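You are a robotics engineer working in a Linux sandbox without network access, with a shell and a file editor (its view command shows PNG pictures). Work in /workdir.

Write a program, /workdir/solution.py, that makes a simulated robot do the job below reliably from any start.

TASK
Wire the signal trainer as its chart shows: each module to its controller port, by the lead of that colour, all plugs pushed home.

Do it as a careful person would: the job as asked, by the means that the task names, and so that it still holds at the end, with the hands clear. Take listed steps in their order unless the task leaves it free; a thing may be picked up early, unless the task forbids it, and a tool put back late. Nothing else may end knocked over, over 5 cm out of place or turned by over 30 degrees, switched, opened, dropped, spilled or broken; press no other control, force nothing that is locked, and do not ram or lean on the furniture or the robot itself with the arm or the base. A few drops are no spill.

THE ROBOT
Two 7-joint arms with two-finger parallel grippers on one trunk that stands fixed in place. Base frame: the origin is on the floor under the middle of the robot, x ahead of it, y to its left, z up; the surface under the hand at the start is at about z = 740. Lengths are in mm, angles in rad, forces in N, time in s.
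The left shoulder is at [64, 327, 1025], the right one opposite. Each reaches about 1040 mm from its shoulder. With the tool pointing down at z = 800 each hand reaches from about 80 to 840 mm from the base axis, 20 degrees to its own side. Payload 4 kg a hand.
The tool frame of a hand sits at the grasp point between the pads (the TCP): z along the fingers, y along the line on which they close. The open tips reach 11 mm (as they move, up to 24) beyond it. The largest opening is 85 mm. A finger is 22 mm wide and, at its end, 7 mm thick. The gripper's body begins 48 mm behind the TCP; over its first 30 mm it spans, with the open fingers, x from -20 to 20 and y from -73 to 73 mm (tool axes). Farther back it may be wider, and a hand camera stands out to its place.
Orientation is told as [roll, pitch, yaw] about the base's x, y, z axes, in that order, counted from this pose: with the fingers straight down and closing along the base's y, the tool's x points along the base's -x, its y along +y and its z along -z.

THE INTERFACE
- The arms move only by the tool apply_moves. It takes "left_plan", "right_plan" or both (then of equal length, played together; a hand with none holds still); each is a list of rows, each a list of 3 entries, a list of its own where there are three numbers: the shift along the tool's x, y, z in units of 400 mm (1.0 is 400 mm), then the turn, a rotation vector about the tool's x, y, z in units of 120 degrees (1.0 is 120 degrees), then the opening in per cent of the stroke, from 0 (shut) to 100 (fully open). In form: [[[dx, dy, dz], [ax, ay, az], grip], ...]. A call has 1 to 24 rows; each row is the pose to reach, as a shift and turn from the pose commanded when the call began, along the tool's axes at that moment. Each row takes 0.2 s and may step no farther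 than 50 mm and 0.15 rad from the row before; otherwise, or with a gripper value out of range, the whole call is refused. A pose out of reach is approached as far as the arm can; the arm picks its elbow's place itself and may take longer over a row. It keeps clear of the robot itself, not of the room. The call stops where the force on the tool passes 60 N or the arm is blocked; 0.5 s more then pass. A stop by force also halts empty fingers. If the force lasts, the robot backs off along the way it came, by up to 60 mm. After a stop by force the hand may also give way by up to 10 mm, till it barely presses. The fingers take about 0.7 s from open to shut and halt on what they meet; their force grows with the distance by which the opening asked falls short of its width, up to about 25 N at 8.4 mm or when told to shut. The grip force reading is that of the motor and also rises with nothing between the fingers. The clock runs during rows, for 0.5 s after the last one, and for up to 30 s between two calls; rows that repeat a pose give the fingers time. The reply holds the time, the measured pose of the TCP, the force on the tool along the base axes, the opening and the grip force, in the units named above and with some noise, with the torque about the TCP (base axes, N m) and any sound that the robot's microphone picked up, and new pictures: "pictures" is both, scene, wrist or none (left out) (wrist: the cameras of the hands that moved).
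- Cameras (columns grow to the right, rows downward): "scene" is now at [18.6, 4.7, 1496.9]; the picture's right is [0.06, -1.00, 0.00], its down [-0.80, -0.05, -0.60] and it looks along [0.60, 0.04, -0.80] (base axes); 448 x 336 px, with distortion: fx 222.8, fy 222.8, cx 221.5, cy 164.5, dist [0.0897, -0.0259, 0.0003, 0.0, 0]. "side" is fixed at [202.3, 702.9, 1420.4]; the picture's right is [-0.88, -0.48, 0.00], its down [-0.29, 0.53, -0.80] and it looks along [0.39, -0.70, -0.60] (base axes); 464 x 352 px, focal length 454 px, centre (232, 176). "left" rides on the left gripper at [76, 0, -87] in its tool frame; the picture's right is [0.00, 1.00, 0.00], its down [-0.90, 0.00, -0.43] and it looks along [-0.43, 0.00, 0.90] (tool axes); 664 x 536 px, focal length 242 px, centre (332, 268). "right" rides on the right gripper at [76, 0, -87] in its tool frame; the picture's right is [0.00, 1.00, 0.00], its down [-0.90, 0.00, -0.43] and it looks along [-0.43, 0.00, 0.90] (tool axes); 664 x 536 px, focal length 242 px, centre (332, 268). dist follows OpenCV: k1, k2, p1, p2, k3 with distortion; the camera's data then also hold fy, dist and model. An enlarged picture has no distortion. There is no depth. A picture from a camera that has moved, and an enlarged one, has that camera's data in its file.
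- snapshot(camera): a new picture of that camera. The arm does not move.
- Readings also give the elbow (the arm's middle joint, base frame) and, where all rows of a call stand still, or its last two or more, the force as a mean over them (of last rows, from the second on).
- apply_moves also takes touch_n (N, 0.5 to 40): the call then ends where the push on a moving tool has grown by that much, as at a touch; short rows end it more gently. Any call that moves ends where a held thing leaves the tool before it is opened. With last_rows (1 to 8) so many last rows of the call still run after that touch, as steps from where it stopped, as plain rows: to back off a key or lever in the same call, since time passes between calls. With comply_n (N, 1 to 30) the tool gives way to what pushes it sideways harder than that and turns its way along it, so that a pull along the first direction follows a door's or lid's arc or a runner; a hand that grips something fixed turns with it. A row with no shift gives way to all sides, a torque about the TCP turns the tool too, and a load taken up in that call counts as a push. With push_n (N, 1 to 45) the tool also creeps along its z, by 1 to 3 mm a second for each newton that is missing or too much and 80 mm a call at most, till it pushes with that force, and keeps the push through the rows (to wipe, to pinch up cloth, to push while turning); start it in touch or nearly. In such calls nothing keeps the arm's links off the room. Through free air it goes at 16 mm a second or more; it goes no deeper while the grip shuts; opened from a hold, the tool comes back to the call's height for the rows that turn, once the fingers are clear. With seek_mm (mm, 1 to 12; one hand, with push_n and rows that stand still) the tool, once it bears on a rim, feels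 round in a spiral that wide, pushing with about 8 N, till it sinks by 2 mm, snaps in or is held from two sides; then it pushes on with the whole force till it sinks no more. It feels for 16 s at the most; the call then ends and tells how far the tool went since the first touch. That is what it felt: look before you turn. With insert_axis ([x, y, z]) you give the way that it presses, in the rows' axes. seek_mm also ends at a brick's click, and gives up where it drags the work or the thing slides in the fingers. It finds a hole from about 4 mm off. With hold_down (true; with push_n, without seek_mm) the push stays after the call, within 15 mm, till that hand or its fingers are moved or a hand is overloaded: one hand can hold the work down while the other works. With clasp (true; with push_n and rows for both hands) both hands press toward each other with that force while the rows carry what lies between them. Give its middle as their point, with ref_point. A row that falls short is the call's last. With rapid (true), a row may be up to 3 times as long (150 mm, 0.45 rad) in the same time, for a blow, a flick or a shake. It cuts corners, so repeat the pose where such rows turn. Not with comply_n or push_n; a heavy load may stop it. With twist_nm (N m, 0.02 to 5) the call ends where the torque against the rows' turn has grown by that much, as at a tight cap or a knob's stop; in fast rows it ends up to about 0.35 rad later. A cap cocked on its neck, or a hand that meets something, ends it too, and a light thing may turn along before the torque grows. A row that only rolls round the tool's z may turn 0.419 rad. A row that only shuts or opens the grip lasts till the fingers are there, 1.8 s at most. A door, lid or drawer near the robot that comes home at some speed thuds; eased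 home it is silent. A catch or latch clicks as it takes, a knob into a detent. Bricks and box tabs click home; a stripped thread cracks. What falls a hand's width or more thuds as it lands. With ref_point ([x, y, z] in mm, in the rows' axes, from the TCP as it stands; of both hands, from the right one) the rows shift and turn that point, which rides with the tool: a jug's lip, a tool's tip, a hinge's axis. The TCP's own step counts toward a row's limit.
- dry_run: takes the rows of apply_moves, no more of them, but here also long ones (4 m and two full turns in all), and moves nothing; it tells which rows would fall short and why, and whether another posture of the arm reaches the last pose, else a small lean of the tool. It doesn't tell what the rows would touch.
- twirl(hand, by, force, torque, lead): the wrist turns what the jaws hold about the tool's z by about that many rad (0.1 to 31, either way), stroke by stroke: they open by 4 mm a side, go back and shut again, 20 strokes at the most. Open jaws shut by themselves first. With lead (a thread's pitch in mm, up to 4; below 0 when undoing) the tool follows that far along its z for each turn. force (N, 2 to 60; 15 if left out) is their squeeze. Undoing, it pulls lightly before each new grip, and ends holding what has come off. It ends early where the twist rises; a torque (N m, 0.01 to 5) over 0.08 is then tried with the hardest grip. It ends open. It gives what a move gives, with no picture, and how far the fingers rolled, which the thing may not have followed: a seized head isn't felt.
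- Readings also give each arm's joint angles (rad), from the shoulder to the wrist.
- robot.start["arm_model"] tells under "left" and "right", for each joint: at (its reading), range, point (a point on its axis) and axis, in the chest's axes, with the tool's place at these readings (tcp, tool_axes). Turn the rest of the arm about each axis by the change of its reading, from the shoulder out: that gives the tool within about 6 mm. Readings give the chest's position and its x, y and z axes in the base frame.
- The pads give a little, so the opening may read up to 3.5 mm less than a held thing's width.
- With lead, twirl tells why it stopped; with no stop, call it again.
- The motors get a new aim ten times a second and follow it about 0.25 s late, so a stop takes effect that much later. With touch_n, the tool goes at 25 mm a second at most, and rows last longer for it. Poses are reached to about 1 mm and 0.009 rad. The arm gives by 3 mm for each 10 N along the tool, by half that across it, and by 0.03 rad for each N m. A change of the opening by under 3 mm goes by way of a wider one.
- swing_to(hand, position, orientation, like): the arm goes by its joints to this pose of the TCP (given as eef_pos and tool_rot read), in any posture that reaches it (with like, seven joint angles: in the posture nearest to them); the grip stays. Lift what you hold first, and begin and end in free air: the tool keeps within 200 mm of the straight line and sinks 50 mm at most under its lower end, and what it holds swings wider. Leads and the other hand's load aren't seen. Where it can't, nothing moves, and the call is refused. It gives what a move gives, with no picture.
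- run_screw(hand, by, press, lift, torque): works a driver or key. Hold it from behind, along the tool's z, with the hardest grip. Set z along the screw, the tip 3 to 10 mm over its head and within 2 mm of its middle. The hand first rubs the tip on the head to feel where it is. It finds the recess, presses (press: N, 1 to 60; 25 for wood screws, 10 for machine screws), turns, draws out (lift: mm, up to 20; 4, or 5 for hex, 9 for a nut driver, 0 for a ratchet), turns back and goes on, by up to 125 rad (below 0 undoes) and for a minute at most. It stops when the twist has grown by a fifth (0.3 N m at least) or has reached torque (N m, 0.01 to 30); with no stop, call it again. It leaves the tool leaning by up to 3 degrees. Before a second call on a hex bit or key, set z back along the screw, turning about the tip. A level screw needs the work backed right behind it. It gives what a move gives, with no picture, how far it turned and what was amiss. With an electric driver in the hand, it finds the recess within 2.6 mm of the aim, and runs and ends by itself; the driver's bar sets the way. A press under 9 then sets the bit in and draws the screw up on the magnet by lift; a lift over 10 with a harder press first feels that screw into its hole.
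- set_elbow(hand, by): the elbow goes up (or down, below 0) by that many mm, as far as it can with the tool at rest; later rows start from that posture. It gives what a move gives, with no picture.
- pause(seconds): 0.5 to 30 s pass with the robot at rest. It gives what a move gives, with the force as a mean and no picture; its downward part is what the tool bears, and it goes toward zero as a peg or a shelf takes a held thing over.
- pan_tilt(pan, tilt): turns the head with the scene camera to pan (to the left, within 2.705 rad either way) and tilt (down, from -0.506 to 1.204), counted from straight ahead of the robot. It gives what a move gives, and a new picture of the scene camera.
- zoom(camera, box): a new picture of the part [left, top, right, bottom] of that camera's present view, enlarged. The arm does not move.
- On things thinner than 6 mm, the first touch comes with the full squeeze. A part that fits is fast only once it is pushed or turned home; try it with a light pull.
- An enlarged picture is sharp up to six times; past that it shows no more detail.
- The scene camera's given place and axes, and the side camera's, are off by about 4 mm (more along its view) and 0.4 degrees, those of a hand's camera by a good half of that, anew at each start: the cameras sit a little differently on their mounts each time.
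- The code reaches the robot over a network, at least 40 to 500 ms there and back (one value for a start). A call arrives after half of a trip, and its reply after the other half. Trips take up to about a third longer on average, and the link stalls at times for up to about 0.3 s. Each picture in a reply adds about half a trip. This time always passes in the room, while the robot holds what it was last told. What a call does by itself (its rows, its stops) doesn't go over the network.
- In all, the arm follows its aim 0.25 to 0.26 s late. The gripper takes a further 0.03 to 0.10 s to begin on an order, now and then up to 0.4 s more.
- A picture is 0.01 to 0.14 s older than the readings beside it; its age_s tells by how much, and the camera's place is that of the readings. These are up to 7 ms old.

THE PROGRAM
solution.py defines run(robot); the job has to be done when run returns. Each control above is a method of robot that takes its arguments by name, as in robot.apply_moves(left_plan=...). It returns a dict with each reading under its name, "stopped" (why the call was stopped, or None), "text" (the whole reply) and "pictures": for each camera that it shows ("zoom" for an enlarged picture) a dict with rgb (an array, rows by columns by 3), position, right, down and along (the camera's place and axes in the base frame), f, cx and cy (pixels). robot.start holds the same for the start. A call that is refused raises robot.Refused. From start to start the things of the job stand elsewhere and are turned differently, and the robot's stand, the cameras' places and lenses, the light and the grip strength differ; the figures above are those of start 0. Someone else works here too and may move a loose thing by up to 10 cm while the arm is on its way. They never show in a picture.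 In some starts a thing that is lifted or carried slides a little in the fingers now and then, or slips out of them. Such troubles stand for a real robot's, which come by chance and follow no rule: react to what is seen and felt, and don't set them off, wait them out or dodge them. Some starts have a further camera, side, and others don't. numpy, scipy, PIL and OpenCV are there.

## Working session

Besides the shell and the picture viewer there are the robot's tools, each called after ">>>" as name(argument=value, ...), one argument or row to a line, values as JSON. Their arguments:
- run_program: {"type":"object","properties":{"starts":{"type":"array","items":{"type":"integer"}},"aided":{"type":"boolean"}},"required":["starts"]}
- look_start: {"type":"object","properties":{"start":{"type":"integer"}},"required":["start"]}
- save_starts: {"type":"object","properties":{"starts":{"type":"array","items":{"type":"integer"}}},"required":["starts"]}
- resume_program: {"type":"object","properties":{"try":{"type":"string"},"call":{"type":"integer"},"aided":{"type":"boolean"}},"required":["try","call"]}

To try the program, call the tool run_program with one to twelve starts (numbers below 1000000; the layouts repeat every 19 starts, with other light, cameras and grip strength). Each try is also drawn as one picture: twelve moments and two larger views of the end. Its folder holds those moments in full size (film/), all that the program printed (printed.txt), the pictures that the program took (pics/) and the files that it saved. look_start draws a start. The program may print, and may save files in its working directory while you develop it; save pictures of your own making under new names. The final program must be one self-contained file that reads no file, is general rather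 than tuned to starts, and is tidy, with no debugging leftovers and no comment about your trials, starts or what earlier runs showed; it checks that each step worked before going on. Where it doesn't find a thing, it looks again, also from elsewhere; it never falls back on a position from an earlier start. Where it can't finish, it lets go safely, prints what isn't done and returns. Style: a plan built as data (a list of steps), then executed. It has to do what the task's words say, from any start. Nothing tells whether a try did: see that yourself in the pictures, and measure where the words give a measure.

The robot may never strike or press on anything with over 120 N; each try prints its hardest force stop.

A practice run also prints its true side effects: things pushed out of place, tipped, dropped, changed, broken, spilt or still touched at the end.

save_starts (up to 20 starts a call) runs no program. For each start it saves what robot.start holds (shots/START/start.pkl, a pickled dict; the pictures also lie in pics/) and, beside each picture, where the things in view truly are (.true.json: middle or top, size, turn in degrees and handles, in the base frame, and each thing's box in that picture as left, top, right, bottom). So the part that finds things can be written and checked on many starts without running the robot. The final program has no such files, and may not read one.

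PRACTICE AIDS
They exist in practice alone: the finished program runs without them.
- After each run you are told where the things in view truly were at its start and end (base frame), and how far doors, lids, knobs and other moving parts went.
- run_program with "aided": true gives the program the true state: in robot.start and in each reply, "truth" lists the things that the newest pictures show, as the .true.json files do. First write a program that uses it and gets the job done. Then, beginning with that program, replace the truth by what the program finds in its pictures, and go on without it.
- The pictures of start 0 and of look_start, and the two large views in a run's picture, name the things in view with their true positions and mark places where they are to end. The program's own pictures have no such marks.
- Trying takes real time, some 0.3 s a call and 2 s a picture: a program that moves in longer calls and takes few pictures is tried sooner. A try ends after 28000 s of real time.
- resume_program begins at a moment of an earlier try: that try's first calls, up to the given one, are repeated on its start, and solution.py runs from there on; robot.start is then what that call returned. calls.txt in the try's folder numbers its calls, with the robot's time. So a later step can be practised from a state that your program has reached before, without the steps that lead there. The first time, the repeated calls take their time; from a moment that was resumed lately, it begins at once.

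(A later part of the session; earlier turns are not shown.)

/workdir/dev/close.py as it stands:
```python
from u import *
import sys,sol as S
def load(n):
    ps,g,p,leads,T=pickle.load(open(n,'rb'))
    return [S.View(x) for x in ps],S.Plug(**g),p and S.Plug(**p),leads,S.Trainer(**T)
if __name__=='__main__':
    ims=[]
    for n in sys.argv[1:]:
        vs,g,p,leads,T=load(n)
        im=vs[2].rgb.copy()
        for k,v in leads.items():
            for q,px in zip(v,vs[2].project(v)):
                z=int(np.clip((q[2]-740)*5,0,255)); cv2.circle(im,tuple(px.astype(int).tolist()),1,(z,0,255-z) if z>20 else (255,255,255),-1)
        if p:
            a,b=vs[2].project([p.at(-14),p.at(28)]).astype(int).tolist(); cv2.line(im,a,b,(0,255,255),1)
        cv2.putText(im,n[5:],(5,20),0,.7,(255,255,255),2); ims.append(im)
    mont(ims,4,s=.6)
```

>>> run_program(
  starts=[57,58,59,60,61,62,63,64,65,66,67,68],
)

```text
start 57: the program ran to its end; ended at 982 s after 440 calls; force stops 0; side effects: none; picture: runs/018_start57/film.png
truly, at the start (base frame, mm): blue lead middle [419.0, 191.0, 743.0]; blue plug middle [511.0, 250.0, 746.0], turned -81.0 degrees; blue plug middle [525.0, 161.0, 746.0], turned -81.0 degrees; green lead middle [470.0, 5.0, 746.0]; green plug middle [535.0, 78.0, 747.0], turned -76.0 degrees; green plug middle [592.0, -2.0, 746.0], turned -74.0 degrees; red lead middle [464.0, 7.0, 743.0]; red plug middle [569.0, 41.0, 746.0], turned -97.0 degrees; red plug middle [558.0, -48.0, 746.0], turned -96.0 degrees; yellow lead middle [454.0, -194.0, 743.0]; yellow plug middle [545.0, -134.0, 746.0], turned -81.0 degrees; yellow plug middle [560.0, -223.0, 746.0], turned -81.0 degrees
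truly, at the end (base frame, mm): blue lead middle [569.0, -83.0, 766.0]; blue plug middle [638.0, -200.0, 785.0], turned -90.0 degrees; blue plug middle [638.0, 38.0, 785.0], turned -90.0 degrees; green lead middle [564.0, 226.0, 779.0]; green plug middle [638.0, 102.0, 785.0], turned -90.0 degrees; green plug middle [638.0, 340.0, 785.0], turned 90.0 degrees; red lead middle [541.0, -62.0, 764.0]; red plug middle [638.0, -14.0, 785.0], turned -90.0 degrees; red plug middle [638.0, -110.0, 785.0], turned -90.0 degrees; yellow lead middle [544.0, 198.0, 772.0]; yellow plug middle [638.0, 154.0, 785.0], turned 106.0 degrees; yellow plug middle [638.0, 250.0, 785.0], turned -90.0 degrees; folded orange t-shirt middle [573.0, 678.0, 769.0], turned -89.0 degrees; folded orange t-shirt middle [580.0, 681.0, 749.0], turned -91.0 degrees; turret middle [650.0, -600.0, 775.0], turned -90.0 degrees
all leads are connected and all plugs are home

start 58: the program ran to its end; ended at 920 s after 440 calls; force stops 0; side effects: none; picture: runs/018_start58/film.png
truly, at the start (base frame, mm): blue lead middle [290.0, 358.0, 743.0]; blue plug middle [400.0, 357.0, 746.0], turned -115.0 degrees; blue plug middle [362.0, 275.0, 746.0], turned -115.0 degrees; green lead middle [266.0, 144.0, 743.0]; green plug middle [365.0, 192.0, 746.0], turned -88.0 degrees; green plug middle [367.0, 102.0, 746.0], turned -88.0 degrees; red lead middle [352.0, -5.0, 743.0]; red plug middle [453.0, 37.0, 746.0], turned -92.0 degrees; red plug middle [451.0, -53.0, 746.0], turned -92.0 degrees; yellow lead middle [335.0, -97.0, 743.0]; yellow plug middle [445.0, -103.0, 746.0], turned -117.0 degrees; yellow plug middle [403.0, -183.0, 746.0], turned -117.0 degrees
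truly, at the end (base frame, mm): blue lead middle [412.0, -85.0, 784.0]; blue plug middle [488.0, -200.0, 785.0], turned 90.0 degrees; blue plug middle [488.0, 38.0, 785.0], turned -89.0 degrees; green lead middle [412.0, 222.0, 765.0]; green plug middle [488.0, 340.0, 785.0], turned -90.0 degrees; green plug middle [488.0, 102.0, 785.0], turned -90.0 degrees; red lead middle [391.0, -62.0, 764.0]; red plug middle [488.0, -14.0, 785.0], turned -90.0 degrees; red plug middle [488.0, -110.0, 785.0], turned -90.0 degrees; yellow lead middle [393.0, 192.0, 771.0]; yellow plug middle [488.0, 154.0, 785.0], turned 92.0 degrees; yellow plug middle [488.0, 250.0, 785.0], turned -90.0 degrees; folded orange t-shirt middle [423.0, 678.0, 769.0], turned -89.0 degrees; turret middle [500.0, -600.0, 775.0], turned -90.0 degrees; folded orange t-shirt middle [430.0, 681.0, 749.0], turned -91.0 degrees; elbow housing middle [600.0, -597.0, 785.0], turned -90.0 degrees
all leads are connected and all plugs are home

start 59: the program ran to its end; ended at 979 s after 487 calls; force stops 0; side effects: none; picture: runs/018_start59/film.png
truly, at the start (base frame, mm): blue lead middle [371.0, 79.0, 744.0]; blue plug middle [479.0, 99.0, 746.0], turned -103.0 degrees; blue plug middle [457.0, 12.0, 746.0], turned -103.0 degrees; green lead middle [306.0, 17.0, 743.0]; green plug middle [411.0, 49.0, 746.0], turned -98.0 degrees; green plug middle [399.0, -41.0, 746.0], turned -98.0 degrees; red lead middle [371.0, -203.0, 743.0]; red plug middle [450.0, -128.0, 746.0], turned -70.0 degrees; red plug middle [481.0, -212.0, 746.0], turned -71.0 degrees; yellow lead middle [304.0, -174.0, 745.0]; yellow plug middle [411.0, -186.0, 747.0], turned -120.0 degrees; yellow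 plug middle [375.0, -256.0, 749.0], turned -115.0 degrees
truly, at the end (base frame, mm): blue lead middle [461.0, -228.0, 782.0]; blue plug middle [538.0, -350.0, 785.0], turned -90.0 degrees; blue plug middle [538.0, -112.0, 784.0], turned 90.0 degrees; green lead middle [459.0, 70.0, 779.0]; green plug middle [538.0, 190.0, 785.0], turned -90.0 degrees; green plug middle [538.0, -48.0, 785.0], turned -90.0 degrees; red lead middle [441.0, -212.0, 764.0]; red plug middle [538.0, -164.0, 785.0], turned -90.0 degrees; red plug middle [538.0, -260.0, 785.0], turned -90.0 degrees; yellow lead middle [441.0, 58.0, 768.0]; yellow plug middle [538.0, 4.0, 785.0], turned -90.0 degrees; yellow plug middle [538.0, 100.0, 785.0], turned 90.0 degrees; folded orange t-shirt middle [473.0, 528.0, 769.0], turned -89.0 degrees; folded orange t-shirt middle [480.0, 531.0, 749.0], turned -91.0 degrees; turret middle [550.0, -750.0, 775.0], turned -90.0 degrees
all leads are connected and all plugs are home

start 60: the program ran to its end; ended at 2510 s after 1171 calls; force stops 0; side effects: none; picture: runs/018_start60/film.png
truly, at the start (base frame, mm): blue lead middle [320.0, 304.0, 743.0]; blue plug middle [395.0, 383.0, 746.0], turned -68.0 degrees; blue plug middle [430.0, 300.0, 746.0], turned -68.0 degrees; green lead middle [303.0, 184.0, 743.0]; green plug middle [412.0, 189.0, 746.0], turned -112.0 degrees; green plug middle [379.0, 105.0, 746.0], turned -112.0 degrees; red lead middle [269.0, -95.0, 744.0]; red plug middle [329.0, -3.0, 746.0], turned -55.0 degrees; red plug middle [379.0, -77.0, 747.0], turned -58.0 degrees; yellow lead middle [362.0, -102.0, 743.0]; yellow plug middle [463.0, -58.0, 746.0], turned -91.0 degrees; yellow plug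 middle [462.0, -148.0, 746.0], turned -89.0 degrees; folded orange t-shirt middle [424.0, 678.0, 769.0], turned -89.0 degrees; folded orange t-shirt middle [431.0, 681.0, 749.0], turned -91.0 degrees
truly, at the end (base frame, mm): blue lead middle [335.0, -23.0, 771.0]; blue plug middle [487.0, 38.0, 785.0], turned -90.0 degrees; blue plug middle [266.0, -81.0, 747.0], turned 6.0 degrees; green lead middle [412.0, 221.0, 764.0]; green plug middle [488.0, 340.0, 785.0], turned -90.0 degrees; green plug middle [488.0, 102.0, 785.0], turned -90.0 degrees; red lead middle [388.0, -67.0, 778.0]; red plug middle [488.0, -14.0, 785.0], turned -90.0 degrees; red plug middle [487.0, -110.0, 785.0], turned -90.0 degrees; yellow lead middle [396.0, 210.0, 772.0]; yellow plug middle [488.0, 154.0, 785.0], turned -90.0 degrees; yellow plug middle [488.0, 250.0, 785.0], turned -99.0 degrees; folded orange t-shirt middle [424.0, 678.0, 769.0], turned -89.0 degrees; turret middle [500.0, -600.0, 775.0], turned -90.0 degrees; folded orange t-shirt middle [431.0, 681.0, 749.0], turned -91.0 degrees; elbow housing middle [600.0, -597.0, 785.0], turned -90.0 degrees
trouble, connect the blue lead at VALVE and OUT A: the lead is caught
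trouble, connect the blue lead at VALVE and OUT A: no plug of it is where it was seen
trouble, connect the blue lead at VALVE and OUT A: stopped in row 5 (right hand): the force on the tool changed by as much as was asked
trouble, connect the blue lead at VALVE and OUT A: the plug did not snap in
trouble, connect the blue lead at VALVE and OUT A: stopped in row 4 (right hand): the force on the tool changed by as much as was asked
trouble, connect the blue lead at VALVE and OUT A: no plug of it is where it was seen
trouble, connect the blue lead at VALVE and OUT A: stopped in row 7 (right hand): the force on the tool changed by as much as was asked
trouble, connect the blue lead at VALVE and OUT A: no plug of it is where it was seen
trouble, connect the blue lead at VALVE and OUT A: something lies under the fingers
trouble, connect the blue lead at VALVE and OUT A: no plug of it can be taken hold of
trouble, connect the blue lead at VALVE and OUT A: something lies under the fingers
trouble, connect the blue lead at VALVE and OUT A: no plug of it is where it was seen
trouble, connect the blue lead at VALVE and OUT A: stopped in row 2 (right hand): the force on the tool changed by as much as was asked
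trouble, connect the blue lead at VALVE and OUT A: something lies under the fingers
trouble, connect the blue lead at VALVE and OUT A: no plug of it is where it was seen
trouble, connect the blue lead at VALVE and OUT A: stopped in row 8 (right hand): the force on the tool changed by as much as was asked
trouble, connect the blue lead at VALVE and OUT A: no plug of it is where it was seen
trouble, connect the blue lead at VALVE and OUT A: stopped in row 1 (right hand): the force on the tool changed by as much as was asked
trouble, connect the blue lead at VALVE and OUT A: no plug of it is where it was seen
trouble, connect the blue lead at VALVE and OUT A: stopped in row 2 (right hand): the force on the tool changed by as much as was asked
trouble, connect the blue lead at VALVE and OUT A: stopped in row 3 (right hand): the force on the tool changed by as much as was asked
trouble, connect the blue lead at VALVE and OUT A: no plug of it is where it was seen
not done: connect the blue lead at VALVE and OUT A; check the blue lead at VALVE

start 61: the program ran to its end; ended at 853 s after 418 calls; force stops 0; side effects: none; picture: runs/018_start61/film.png
truly, at the start (base frame, mm): blue lead middle [412.0, 167.0, 743.0]; blue plug middle [517.0, 200.0, 746.0], turned -97.0 degrees; blue plug middle [505.0, 110.0, 746.0], turned -97.0 degrees; green lead middle [462.0, 8.0, 744.0]; green plug middle [569.0, 33.0, 746.0], turned -101.0 degrees; green plug middle [552.0, -55.0, 746.0], turned -101.0 degrees; red lead middle [450.0, -36.0, 743.0]; red plug middle [557.0, -12.0, 746.0], turned -101.0 degrees; red plug middle [539.0, -100.0, 746.0], turned -102.0 degrees; yellow lead middle [449.0, -185.0, 743.0]; yellow plug middle [558.0, -202.0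, 746.0], turned -123.0 degrees; yellow plug middle [509.0, -277.0, 746.0], turned -123.0 degrees
truly, at the end (base frame, mm): blue lead middle [560.0, -131.0, 772.0]; blue plug middle [638.0, -12.0, 785.0], turned -90.0 degrees; blue plug middle [638.0, -250.0, 785.0], turned -90.0 degrees; green lead middle [563.0, 175.0, 778.0]; green plug middle [638.0, 52.0, 785.0], turned -90.0 degrees; green plug middle [638.0, 290.0, 785.0], turned 90.0 degrees; red lead middle [541.0, -112.0, 763.0]; red plug middle [638.0, -64.0, 785.0], turned -90.0 degrees; red plug middle [638.0, -160.0, 785.0], turned -90.0 degrees; yellow lead middle [542.0, 148.0, 771.0]; yellow plug middle [638.0, 104.0, 784.0], turned 91.0 degrees; yellow plug middle [638.0, 200.0, 785.0], turned -90.0 degrees; folded orange t-shirt middle [573.0, 628.0, 769.0], turned -89.0 degrees; folded orange t-shirt middle [580.0, 631.0, 749.0], turned -91.0 degrees; turret middle [650.0, -650.0, 775.0], turned -90.0 degrees
all leads are connected and all plugs are home

start 62: the program ran to its end; ended at 998 s after 446 calls; force stops 0; side effects: none; picture: runs/018_start62/film.png
truly, at the start (base frame, mm): blue lead middle [342.0, 272.0, 743.0]; blue plug middle [408.0, 360.0, 746.0], turned -61.0 degrees; blue plug middle [451.0, 281.0, 746.0], turned -61.0 degrees; green lead middle [323.0, 128.0, 743.0]; green plug middle [419.0, 182.0, 746.0], turned -85.0 degrees; green plug middle [427.0, 93.0, 746.0], turned -85.0 degrees; red lead middle [256.0, 34.0, 743.0]; red plug middle [365.0, 47.0, 746.0], turned -107.0 degrees; red plug middle [338.0, -39.0, 746.0], turned -107.0 degrees; yellow lead middle [343.0, -229.0, 743.0]; yellow plug middle [445.0, -188.0, 746.0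], turned -92.0 degrees; yellow plug middle [442.0, -278.0, 746.0], turned -92.0 degrees; folded orange t-shirt middle [423.0, 678.0, 769.0], turned -89.0 degrees; folded orange t-shirt middle [430.0, 681.0, 749.0], turned -91.0 degrees
truly, at the end (base frame, mm): blue lead middle [412.0, -78.0, 781.0]; blue plug middle [488.0, -200.0, 785.0], turned -90.0 degrees; blue plug middle [488.0, 38.0, 785.0], turned 90.0 degrees; green lead middle [412.0, 221.0, 765.0]; green plug middle [488.0, 340.0, 785.0], turned -89.0 degrees; green plug middle [488.0, 102.0, 785.0], turned -90.0 degrees; red lead middle [391.0, -62.0, 765.0]; red plug middle [488.0, -14.0, 785.0], turned -90.0 degrees; red plug middle [488.0, -110.0, 785.0], turned -90.0 degrees; yellow lead middle [392.0, 197.0, 771.0]; yellow plug middle [488.0, 154.0, 784.0], turned 91.0 degrees; yellow plug middle [488.0, 250.0, 785.0], turned -90.0 degrees; folded orange t-shirt middle [423.0, 678.0, 769.0], turned -89.0 degrees; turret middle [500.0, -600.0, 775.0], turned -90.0 degrees; folded orange t-shirt middle [430.0, 681.0, 749.0], turned -91.0 degrees; elbow housing middle [600.0, -597.0, 785.0], turned -90.0 degrees
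all leads are connected and all plugs are home

start 63: the program ran to its end; ended at 1007 s after 431 calls; force stops 0; side effects: none; picture: runs/018_start63/film.png
truly, at the start (base frame, mm): blue lead middle [450.0, 246.0, 743.0]; blue plug middle [521.0, 330.0, 746.0], turned -64.0 degrees; blue plug middle [560.0, 249.0, 746.0], turned -64.0 degrees; green lead middle [403.0, 60.0, 743.0]; green plug middle [497.0, 117.0, 746.0], turned -83.0 degrees; green plug middle [508.0, 28.0, 746.0], turned -83.0 degrees; red lead middle [430.0, -79.0, 743.0]; red plug middle [524.0, -23.0, 746.0], turned -83.0 degrees; red plug middle [535.0, -112.0, 746.0], turned -83.0 degrees; yellow lead middle [492.0, -188.0, 743.0]; yellow plug middle [601.0, -204.0, 746.0], turned -122.0 degrees; yellow plug middle [553.0, -280.0, 746.0], turned -122.0 degrees
truly, at the end (base frame, mm): blue lead middle [562.0, -128.0, 783.0]; blue plug middle [638.0, -250.0, 785.0], turned -90.0 degrees; blue plug middle [638.0, -12.0, 785.0], turned 90.0 degrees; green lead middle [561.0, 171.0, 766.0]; green plug middle [638.0, 290.0, 785.0], turned -90.0 degrees; green plug middle [638.0, 52.0, 785.0], turned -91.0 degrees; red lead middle [541.0, -111.0, 764.0]; red plug middle [638.0, -64.0, 785.0], turned -90.0 degrees; red plug middle [638.0, -160.0, 785.0], turned -90.0 degrees; yellow lead middle [542.0, 152.0, 763.0]; yellow plug middle [638.0, 200.0, 785.0], turned -90.0 degrees; yellow plug middle [638.0, 104.0, 785.0], turned -90.0 degrees; folded orange t-shirt middle [573.0, 628.0, 769.0], turned -89.0 degrees; folded orange t-shirt middle [580.0, 631.0, 749.0], turned -91.0 degrees; turret middle [650.0, -650.0, 775.0], turned -90.0 degrees
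all leads are connected and all plugs are home

start 64: the program ran to its end; ended at 993 s after 481 calls; force stops 0; side effects: none; picture: runs/018_start64/film.png
truly, at the start (base frame, mm): blue lead middle [407.0, 256.0, 743.0]; blue plug middle [514.0, 237.0, 746.0], turned -125.0 degrees; blue plug middle [463.0, 162.0, 746.0], turned -125.0 degrees; green lead middle [413.0, 8.0, 743.0]; green plug middle [506.0, 54.0, 746.0], turned -81.0 degrees; green plug middle [520.0, -35.0, 746.0], turned -81.0 degrees; red lead middle [349.0, -125.0, 743.0]; red plug middle [422.0, -43.0, 746.0], turned -66.0 degrees; red plug middle [459.0, -125.0, 746.0], turned -66.0 degrees; yellow lead middle [328.0, -238.0, 743.0]; yellow plug middle [426.0, -189.0, 746.0], turned -88.0 degrees; yellow plug middle [430.0, -279.0, 746.0], turned -88.0 degrees
truly, at the end (base frame, mm): blue lead middle [510.0, -182.0, 772.0]; blue plug middle [588.0, -62.0, 785.0], turned -90.0 degrees; blue plug middle [588.0, -300.0, 785.0], turned -90.0 degrees; green lead middle [511.0, 125.0, 766.0]; green plug middle [588.0, 240.0, 785.0], turned -90.0 degrees; green plug middle [588.0, 2.0, 785.0], turned -90.0 degrees; red lead middle [491.0, -161.0, 763.0]; red plug middle [588.0, -114.0, 785.0], turned -90.0 degrees; red plug middle [588.0, -210.0, 785.0], turned -90.0 degrees; yellow lead middle [492.0, 97.0, 771.0]; yellow plug middle [588.0, 54.0, 785.0], turned 91.0 degrees; yellow plug middle [588.0, 150.0, 785.0], turned -90.0 degrees; folded orange t-shirt middle [523.0, 578.0, 769.0], turned -89.0 degrees; folded orange t-shirt middle [530.0, 581.0, 749.0], turned -91.0 degrees; turret middle [600.0, -700.0, 775.0], turned -90.0 degrees
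all leads are connected and all plugs are home

start 65: the program ran to its end; ended at 937 s after 429 calls; force stops 0; side effects: none; picture: runs/018_start65/film.png
truly, at the start (base frame, mm): blue lead middle [353.0, 314.0, 743.0]; blue plug middle [461.0, 294.0, 746.0], turned -125.0 degrees; blue plug middle [410.0, 220.0, 746.0], turned -125.0 degrees; green lead middle [393.0, -34.0, 744.0]; green plug middle [478.0, 30.0, 746.0], turned -74.0 degrees; green plug middle [503.0, -57.0, 746.0], turned -74.0 degrees; red lead middle [321.0, 5.0, 743.0]; red plug middle [427.0, -21.0, 746.0], turned -128.0 degrees; red plug middle [372.0, -92.0, 746.0], turned -128.0 degrees; yellow lead middle [337.0, -175.0, 743.0]; yellow plug middle [442.0, -144.0, 746.0], turned -98.0 degrees; yellow plug middle [431.0, -233.0, 746.0], turned -98.0 degrees
truly, at the end (base frame, mm): blue lead middle [462.0, -135.0, 782.0]; blue plug middle [538.0, -250.0, 785.0], turned 90.0 degrees; blue plug middle [538.0, -12.0, 785.0], turned -89.0 degrees; green lead middle [462.0, 174.0, 765.0]; green plug middle [538.0, 290.0, 785.0], turned -90.0 degrees; green plug middle [538.0, 52.0, 785.0], turned -90.0 degrees; red lead middle [441.0, -112.0, 764.0]; red plug middle [538.0, -64.0, 785.0], turned -90.0 degrees; red plug middle [538.0, -160.0, 785.0], turned -90.0 degrees; yellow lead middle [441.0, 153.0, 763.0]; yellow plug middle [538.0, 200.0, 785.0], turned -90.0 degrees; yellow plug middle [538.0, 104.0, 785.0], turned -90.0 degrees; folded orange t-shirt middle [473.0, 628.0, 769.0], turned -89.0 degrees; folded orange t-shirt middle [480.0, 631.0, 749.0], turned -91.0 degrees; turret middle [550.0, -650.0, 775.0], turned -90.0 degrees; elbow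 housing middle [650.0, -647.0, 785.0], turned -90.0 degrees
all leads are connected and all plugs are home

start 66: the program ran to its end; ended at 876 s after 429 calls; force stops 0; side effects: none; picture: runs/018_start66/film.png
truly, at the start (base frame, mm): blue lead middle [447.0, 246.0, 743.0]; blue plug middle [503.0, 341.0, 746.0], turned -55.0 degrees; blue plug middle [555.0, 267.0, 746.0], turned -55.0 degrees; green lead middle [437.0, 120.0, 743.0]; green plug middle [508.0, 204.0, 746.0], turned -64.0 degrees; green plug middle [547.0, 123.0, 746.0], turned -64.0 degrees; red lead middle [391.0, -19.0, 743.0]; red plug middle [475.0, 52.0, 746.0], turned -74.0 degrees; red plug middle [500.0, -35.0, 746.0], turned -74.0 degrees; yellow lead middle [452.0, -142.0, 743.0]; yellow plug middle [544.0, -82.0, 746.0], turned -81.0 degrees; yellow plug middle [559.0, -170.0, 746.0], turned -81.0 degrees
truly, at the end (base frame, mm): blue lead middle [559.0, -80.0, 773.0]; blue plug middle [638.0, 38.0, 785.0], turned -89.0 degrees; blue plug middle [638.0, -200.0, 785.0], turned -90.0 degrees; green lead middle [561.0, 221.0, 767.0]; green plug middle [638.0, 340.0, 785.0], turned -90.0 degrees; green plug middle [638.0, 102.0, 785.0], turned -90.0 degrees; red lead middle [541.0, -62.0, 763.0]; red plug middle [638.0, -14.0, 785.0], turned -90.0 degrees; red plug middle [638.0, -110.0, 785.0], turned -90.0 degrees; yellow lead middle [542.0, 198.0, 772.0]; yellow plug middle [638.0, 154.0, 785.0], turned 90.0 degrees; yellow plug middle [638.0, 250.0, 785.0], turned -90.0 degrees; folded orange t-shirt middle [574.0, 678.0, 769.0], turned -89.0 degrees; folded orange t-shirt middle [581.0, 681.0, 749.0], turned -91.0 degrees; turret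 middle [650.0, -600.0, 775.0], turned -90.0 degrees
all leads are connected and all plugs are home

start 67: the program ran to its end; ended at 876 s after 426 calls; force stops 0; side effects: none; picture: runs/018_start67/film.png
truly, at the start (base frame, mm): blue lead middle [354.0, 353.0, 743.0]; blue plug middle [453.0, 400.0, 746.0], turned -88.0 degrees; blue plug middle [456.0, 310.0, 746.0], turned -88.0 degrees; green lead middle [386.0, 103.0, 743.0]; green plug middle [471.0, 173.0, 746.0], turned -75.0 degrees; green plug middle [495.0, 86.0, 746.0], turned -75.0 degrees; red lead middle [381.0, -56.0, 743.0]; red plug middle [475.0, 2.0, 746.0], turned -82.0 degrees; red plug middle [487.0, -87.0, 746.0], turned -82.0 degrees; yellow lead middle [415.0, -154.0, 743.0]; yellow plug middle [523.0, -137.0, 746.0], turned -105.0 degrees; yellow plug middle [500.0, -224.0, 746.0], turned -105.0 degrees
truly, at the end (base frame, mm): blue lead middle [511.0, -84.0, 782.0]; blue plug middle [588.0, -200.0, 784.0], turned 90.0 degrees; blue plug middle [588.0, 38.0, 785.0], turned -89.0 degrees; green lead middle [511.0, 221.0, 767.0]; green plug middle [588.0, 340.0, 785.0], turned -90.0 degrees; green plug middle [588.0, 102.0, 785.0], turned -91.0 degrees; red lead middle [491.0, -62.0, 764.0]; red plug middle [588.0, -14.0, 785.0], turned -90.0 degrees; red plug middle [588.0, -110.0, 785.0], turned -90.0 degrees; yellow lead middle [491.0, 203.0, 763.0]; yellow plug middle [588.0, 250.0, 785.0], turned -90.0 degrees; yellow plug middle [588.0, 154.0, 785.0], turned -90.0 degrees; folded orange t-shirt middle [523.0, 678.0, 769.0], turned -89.0 degrees; folded orange t-shirt middle [530.0, 681.0, 749.0], turned -91.0 degrees; turret middle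 [600.0, -600.0, 775.0], turned -90.0 degrees; dial ring middle [600.0, -700.0, 745.0], turned -90.0 degrees
all leads are connected and all plugs are home

start 68: the program ran to its end; ended at 1109 s after 494 calls; force stops 0; side effects: none; picture: runs/018_start68/film.png
truly, at the start (base frame, mm): blue lead middle [476.0, 288.0, 743.0]; blue plug middle [559.0, 359.0, 746.0], turned -74.0 degrees; blue plug middle [584.0, 272.0, 746.0], turned -74.0 degrees; green lead middle [490.0, 102.0, 743.0]; green plug middle [586.0, 154.0, 746.0], turned -86.0 degrees; green plug middle [593.0, 64.0, 746.0], turned -86.0 degrees; red lead middle [491.0, -75.0, 743.0]; red plug middle [578.0, -15.0, 746.0], turned -74.0 degrees; red plug middle [602.0, -102.0, 746.0], turned -74.0 degrees; yellow lead middle [380.0, -155.0, 743.0]; yellow plug middle [485.0, -122.0, 746.0], turned -97.0 degrees; yellow plug middle [474.0, -212.0, 746.0], turned -97.0 degrees
truly, at the end (base frame, mm): blue lead middle [564.0, -80.0, 770.0]; blue plug middle [638.0, 38.0, 785.0], turned -90.0 degrees; blue plug middle [638.0, -200.0, 785.0], turned -90.0 degrees; green lead middle [562.0, 221.0, 765.0]; green plug middle [638.0, 340.0, 785.0], turned -90.0 degrees; green plug middle [638.0, 102.0, 785.0], turned -91.0 degrees; red lead middle [542.0, -55.0, 762.0]; red plug middle [638.0, -14.0, 785.0], turned -90.0 degrees; red plug middle [638.0, -110.0, 785.0], turned -90.0 degrees; yellow lead middle [543.0, 207.0, 772.0]; yellow plug middle [638.0, 154.0, 785.0], turned -90.0 degrees; yellow plug middle [638.0, 250.0, 784.0], turned 87.0 degrees; folded orange t-shirt middle [574.0, 678.0, 769.0], turned -89.0 degrees; folded orange t-shirt middle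 [581.0, 681.0, 749.0], turned -91.0 degrees; turret middle [650.0, -600.0, 775.0], turned -90.0 degrees
trouble, connect the blue lead at VALVE and OUT A: the lead is caught
all leads are connected and all plugs are home
```

```bash
cd /workdir && ls runs/018_start60 && cat runs/018_start60/printed.txt | head -100 && ls runs/018_start60/pics | wc -l && cmp solution.py dev/rel018.py && echo same
```

```text
calls.txt
film
film.png
pics
printed.txt
solution.py
trouble, connect the blue lead at VALVE and OUT A: the lead is caught
trouble, connect the blue lead at VALVE and OUT A: no plug of it is where it was seen
trouble, connect the blue lead at VALVE and OUT A: stopped in row 5 (right hand): the force on the tool changed by as much as was asked
trouble, connect the blue lead at VALVE and OUT A: the plug did not snap in
trouble, connect the blue lead at VALVE and OUT A: stopped in row 4 (right hand): the force on the tool changed by as much as was asked
trouble, connect the blue lead at VALVE and OUT A: no plug of it is where it was seen
trouble, connect the blue lead at VALVE and OUT A: stopped in row 7 (right hand): the force on the tool changed by as much as was asked
trouble, connect the blue lead at VALVE and OUT A: no plug of it is where it was seen
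trouble, connect the blue lead at VALVE and OUT A: something lies under the fingers
trouble, connect the blue lead at VALVE and OUT A: no plug of it can be taken hold of
trouble, connect the blue lead at VALVE and OUT A: something lies under the fingers
trouble, connect the blue lead at VALVE and OUT A: no plug of it is where it was seen
trouble, connect the blue lead at VALVE and OUT A: stopped in row 2 (right hand): the force on the tool changed by as much as was asked
trouble, connect the blue lead at VALVE and OUT A: something lies under the fingers
trouble, connect the blue lead at VALVE and OUT A: no plug of it is where it was seen
trouble, connect the blue lead at VALVE and OUT A: stopped in row 8 (right hand): the force on the tool changed by as much as was asked
trouble, connect the blue lead at VALVE and OUT A: no plug of it is where it was seen
trouble, connect the blue lead at VALVE and OUT A: stopped in row 1 (right hand): the force on the tool changed by as much as was asked
trouble, connect the blue lead at VALVE and OUT A: no plug of it is where it was seen
trouble, connect the blue lead at VALVE and OUT A: stopped in row 2 (right hand): the force on the tool changed by as much as was asked
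trouble, connect the blue lead at VALVE and OUT A: stopped in row 3 (right hand): the force on the tool changed by as much as was asked
trouble, connect the blue lead at VALVE and OUT A: no plug of it is where it was seen
not done: connect the blue lead at VALVE and OUT A; check the blue lead at VALVE
600
same
```

View /workdir/runs/018_start60/film.png

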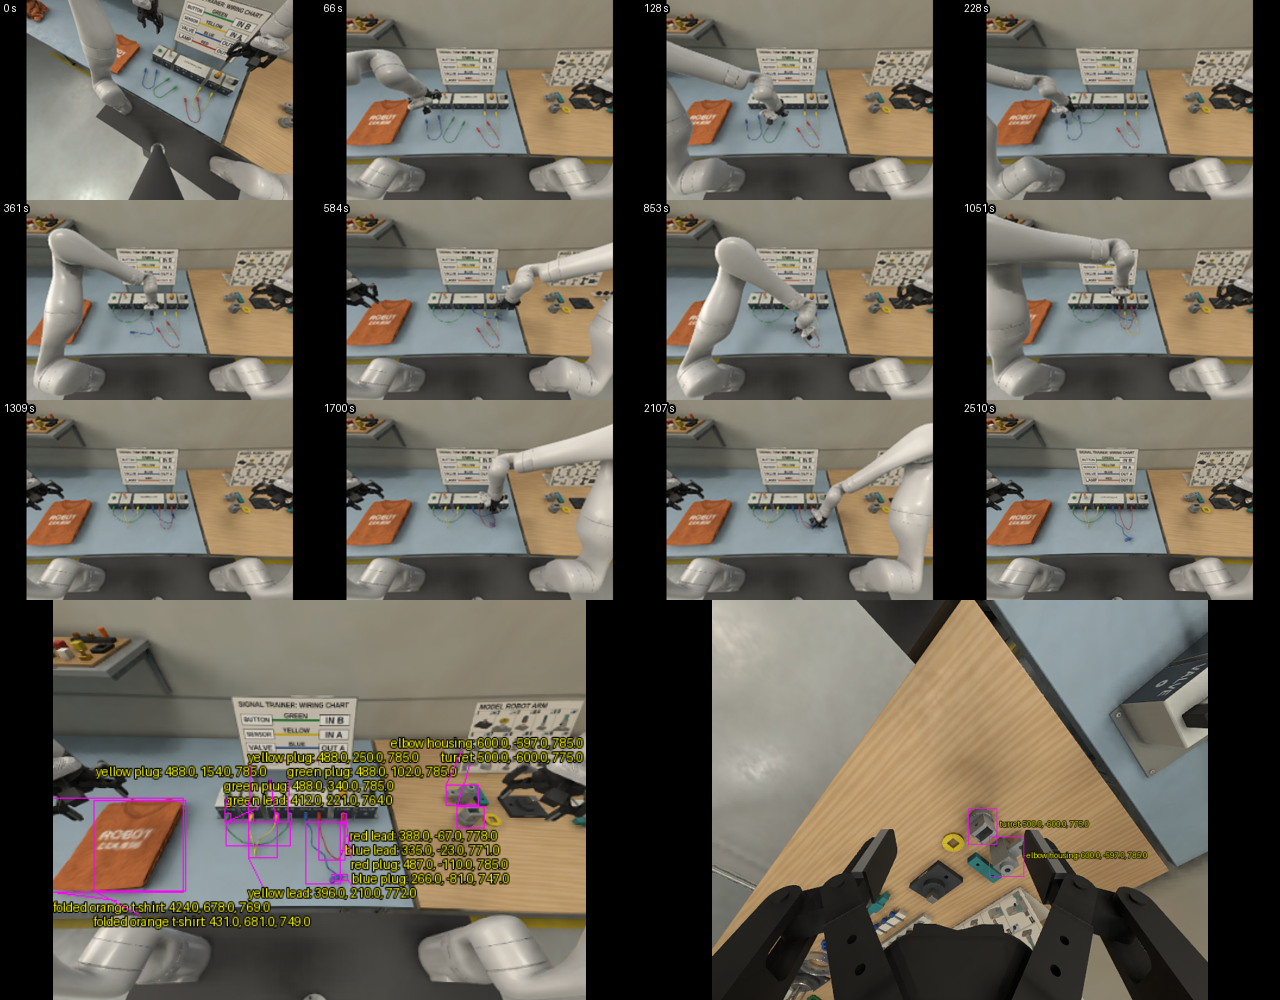

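```bash
cd /workdir && ls runs/018_start60/pics | grep png | tr '\n' ' ' | head -c 6000; echo; wc -l runs/018_start60/calls.txt; sed -n 1,5p runs/018_start60/calls.txt | cut -c1-250; cat dev/u.py; cat dev/sv.py
```

```text
000_left.png 000_right.png 000_scene.png 000_side.png 004_scene.png 005_zoom.png 006_zoom.png 007_zoom.png 008_zoom.png 009_zoom.png 010_zoom.png 016_left.png 021_left.png 027_left.png 031_left.png 040_right.png 043_right.png 049_right.png 053_right.png 057_zoom.png 058_zoom.png 059_zoom.png 061_zoom.png 065_zoom.png 067_zoom.png 069_zoom.png 084_zoom.png 1002_zoom.png 1004_zoom.png 1006_zoom.png 1009_zoom.png 1011_zoom.png 1013_zoom.png 1016_zoom.png 1018_zoom.png 1020_zoom.png 1023_zoom.png 1025_zoom.png 1027_zoom.png 1029_zoom.png 1030_zoom.png 1031_zoom.png 1032_zoom.png 1035_zoom.png 1037_zoom.png 1039_zoom.png 1057_zoom.png 1058_zoom.png 1061_zoom.png 1063_zoom.png 1065_zoom.png 1067_zoom.png 1068_zoom.png 1071_zoom.png 1073_zoom.png 1075_zoom.png 1094_zoom.png 1095_zoom.png 1099_zoom.png 109_zoom.png 1101_zoom.png 1103_zoom.png 110_zoom.png 1123_zoom.png 1124_zoom.png 1127_zoom.png 1129_zoom.png 1131_zoom.png 114_zoom.png 1152_zoom.png 1153_zoom.png 1156_zoom.png 1158_zoom.png 1160_zoom.png 116_zoom.png 1177_zoom.png 1178_zoom.png 1181_zoom.png 1183_zoom.png 1185_zoom.png 1188_zoom.png 118_zoom.png 1190_zoom.png 1192_zoom.png 1195_zoom.png 1197_zoom.png 1199_zoom.png 1203_zoom.png 1206_zoom.png 1208_zoom.png 1211_zoom.png 1213_zoom.png 1215_zoom.png 1218_zoom.png 1220_zoom.png 1222_zoom.png 1225_zoom.png 1227_zoom.png 1229_zoom.png 1232_zoom.png 1234_zoom.png 1236_zoom.png 1238_zoom.png 1239_zoom.png 134_zoom.png 156_zoom.png 157_zoom.png 160_zoom.png 162_zoom.png 165_zoom.png 186_zoom.png 209_zoom.png 210_zoom.png 214_zoom.png 216_zoom.png 218_zoom.png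 239_zoom.png 240_zoom.png 244_zoom.png 246_zoom.png 248_zoom.png 250_zoom.png 251_zoom.png 255_zoom.png 257_zoom.png 259_zoom.png 282_zoom.png 283_zoom.png 286_zoom.png 288_zoom.png 290_zoom.png 313_zoom.png 314_zoom.png 318_zoom.png 320_zoom.png 322_zoom.png 340_zoom.png 374_zoom.png 375_zoom.png 378_zoom.png 380_zoom.png 382_zoom.png 405_zoom.png 406_zoom.png 409_zoom.png 411_zoom.png 413_zoom.png 426_zoom.png 449_zoom.png 450_zoom.png 454_zoom.png 456_zoom.png 458_zoom.png 479_zoom.png 480_zoom.png 483_zoom.png 485_zoom.png 487_zoom.png 502_zoom.png 521_zoom.png 522_zoom.png 526_zoom.png 528_zoom.png 530_zoom.png 547_zoom.png 567_zoom.png 568_zoom.png 572_zoom.png 574_zoom.png 576_zoom.png 589_zoom.png 607_zoom.png 609_zoom.png 611_zoom.png 614_zoom.png 616_zoom.png 618_zoom.png 622_zoom.png 624_zoom.png 626_zoom.png 629_zoom.png 631_zoom.png 633_zoom.png 636_zoom.png 638_zoom.png 640_zoom.png 643_zoom.png 645_zoom.png 647_zoom.png 650_zoom.png 652_zoom.png 654_zoom.png 657_zoom.png 658_zoom.png 659_zoom.png 660_zoom.png 663_zoom.png 665_zoom.png 667_zoom.png 670_zoom.png 671_zoom.png 674_zoom.png 676_zoom.png 678_zoom.png 681_zoom.png 683_zoom.png 685_zoom.png 703_zoom.png 704_zoom.png 707_zoom.png 709_zoom.png 711_zoom.png 714_zoom.png 715_zoom.png 718_zoom.png 720_zoom.png 722_zoom.png 741_zoom.png 742_zoom.png 746_zoom.png 748_zoom.png 750_zoom.png 763_zoom.png 764_zoom.png 768_zoom.png 770_zoom.png 772_zoom.png 775_zoom.png 777_zoom.png 779_zoom.png 782_zoom.png 784_zoom.png 786_zoom.png 789_zoom.png 791_zoom.png 793_zoom.png 798_zoom.png 800_zoom.png 802_zoom.png 805_zoom.png 807_zoom.png 809_zoom.png 812_zoom.png 814_zoom.png 816_zoom.png 819_zoom.png 821_zoom.png 823_zoom.png 826_zoom.png 828_zoom.png 830_zoom.png 832_zoom.png 833_zoom.png 834_zoom.png 835_zoom.png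 839_zoom.png 841_zoom.png 843_zoom.png 857_zoom.png 858_zoom.png 862_zoom.png 864_zoom.png 866_zoom.png 868_zoom.png 869_zoom.png 873_zoom.png 875_zoom.png 877_zoom.png 880_zoom.png 882_zoom.png 884_zoom.png 905_zoom.png 906_zoom.png 909_zoom.png 911_zoom.png 913_zoom.png 926_zoom.png 927_zoom.png 930_zoom.png 932_zoom.png 934_zoom.png 937_zoom.png 938_zoom.png 941_zoom.png 943_zoom.png 945_zoom.png 968_zoom.png 969_zoom.png 972_zoom.png 974_zoom.png 976_zoom.png 979_zoom.png 982_zoom.png 984_zoom.png 987_zoom.png 989_zoom.png 991_zoom.png 995_zoom.png 997_zoom.png 999_zoom.png 
1171 runs/018_start60/calls.txt
1 16.8 s swing_to
2 21.5 s swing_to
3 23.0 s pan_tilt
4 23.1 s zoom
5 23.2 s zoom
import pickle,cv2,numpy as np,json,glob,os
def L(n): return pickle.load(open(n+'.pkl','rb'))[0]
def LP(n):
    p=json.load(open(n+'.json'))
    for k in ('position','right','down','along'): p[k]=np.array(p[k])
    p['rgb']=cv2.imread(n+'.png')[:,:,::-1].copy(); return p
def ray(p,u,v):
    d=p['along']+p['right']*(u-p['cx'])/p['f']+p['down']*(v-p['cy'])/p['f']; return d/np.linalg.norm(d)
def proj(p,X):
    d=np.asarray(X,float)-p['position']; z=d@p['along']
    return np.stack([p['cx']+p['f']*(d@p['right'])/z,p['cy']+p['f']*(d@p['down'])/z],-1)
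def tri(obs):
    A=np.zeros((3,3));b=np.zeros(3)
    for p,u,v in obs:
        d=ray(p,u,v);M=np.eye(3)-np.outer(d,d);A+=M;b+=M@p['position']
    X=np.linalg.solve(A,b); return X,[np.round(proj(p,X)-[u,v],1) for p,u,v in obs]
def onz(p,u,v,z):
    d=ray(p,u,v); return p['position']+d*(z-p['position'][2])/d[2]
def ortho(p,o,a,b,na,nb,res):
    g=np.asarray(o,float)+np.arange(na)[None,:,None]*res*np.asarray(a,float)+np.arange(nb)[:,None,None]*res*np.asarray(b,float)
    uv=proj(p,g).astype(np.float32); return cv2.remap(p['rgb'],uv[...,0],uv[...,1],cv2.INTER_CUBIC)
def mont(ims,c,name='/workdir/v/m.png',s=1,rgb=True):
    h=max(i.shape[0] for i in ims);w=max(i.shape[1] for i in ims);o=[]
    for i in ims:
        z=np.zeros((h,w,3),np.uint8); z[:i.shape[0],:i.shape[1]]=i if i.ndim==3 else i[...,None]; o.append(z)
    while len(o)%c:o.append(o[0]*0)
    m=np.vstack([np.hstack(o[j:j+c]) for j in range(0,len(o),c)])
    if s!=1: m=cv2.resize(m,None,fx=s,fy=s,interpolation=cv2.INTER_AREA if s<1 else cv2.INTER_CUBIC)
    cv2.imwrite(name,m[:,:,::-1] if rgb else m)
def overlay(sol,view,plug,half=None):
    im=view.rgb.copy(); h,w=im.shape[:2]
    px=sol.outline(view,plug.colour).astype(int); im[px[:,1],px[:,0]]=[255,255,255]
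    yy,xx=np.mgrid[:h,:w]; d=sol.outside_by(view,plug,np.stack([xx.ravel(),yy.ravel()],1).astype(float)).reshape(h,w)
    for c in cv2.findContours((d<0).astype(np.uint8),cv2.RETR_LIST,cv2.CHAIN_APPROX_NONE)[0]: im[c[:,0,1],c[:,0,0]]=[0,255,255]
    cv2.circle(im,tuple(view.project(plug.at(sol.PIN_TIP)).round().astype(int).tolist()),2,(255,0,255),-1)
    if half:
        u,v=view.project(plug.middle).astype(int); im=im[max(0,v-half):v+half,max(0,u-half):u+half]
    return im
from u import *
import sys,re,sol as S
from close import load
S.DEBUG=lambda *a:None
def surveys(d):
    """yields (log line, views, trainer) for each head survey"""
    ns=[n[:-5] for n in sorted(glob.glob(d+'/pics/*_zoom.json'),key=lambda n:int(os.path.basename(n).split('_')[0])) if json.load(open(n))['position'][2]>1400]
    L=[l for l in open(d+'/log.txt') if '# survey' in l]
    T=load(d+'/close01.pkl')[4]
    ns=ns[-2*len(L):]
    for i,l in enumerate(L): yield l,ns[2*i:2*i+2],T
if __name__=='__main__':
    ims=[]
    for l,ns,T in surveys(sys.argv[1]):
        if re.search(sys.argv[2],l):
            print(l,ns); ims+=[LP(n)['rgb'] for n in ns]
    mont(ims[:4],2,s=2)
```

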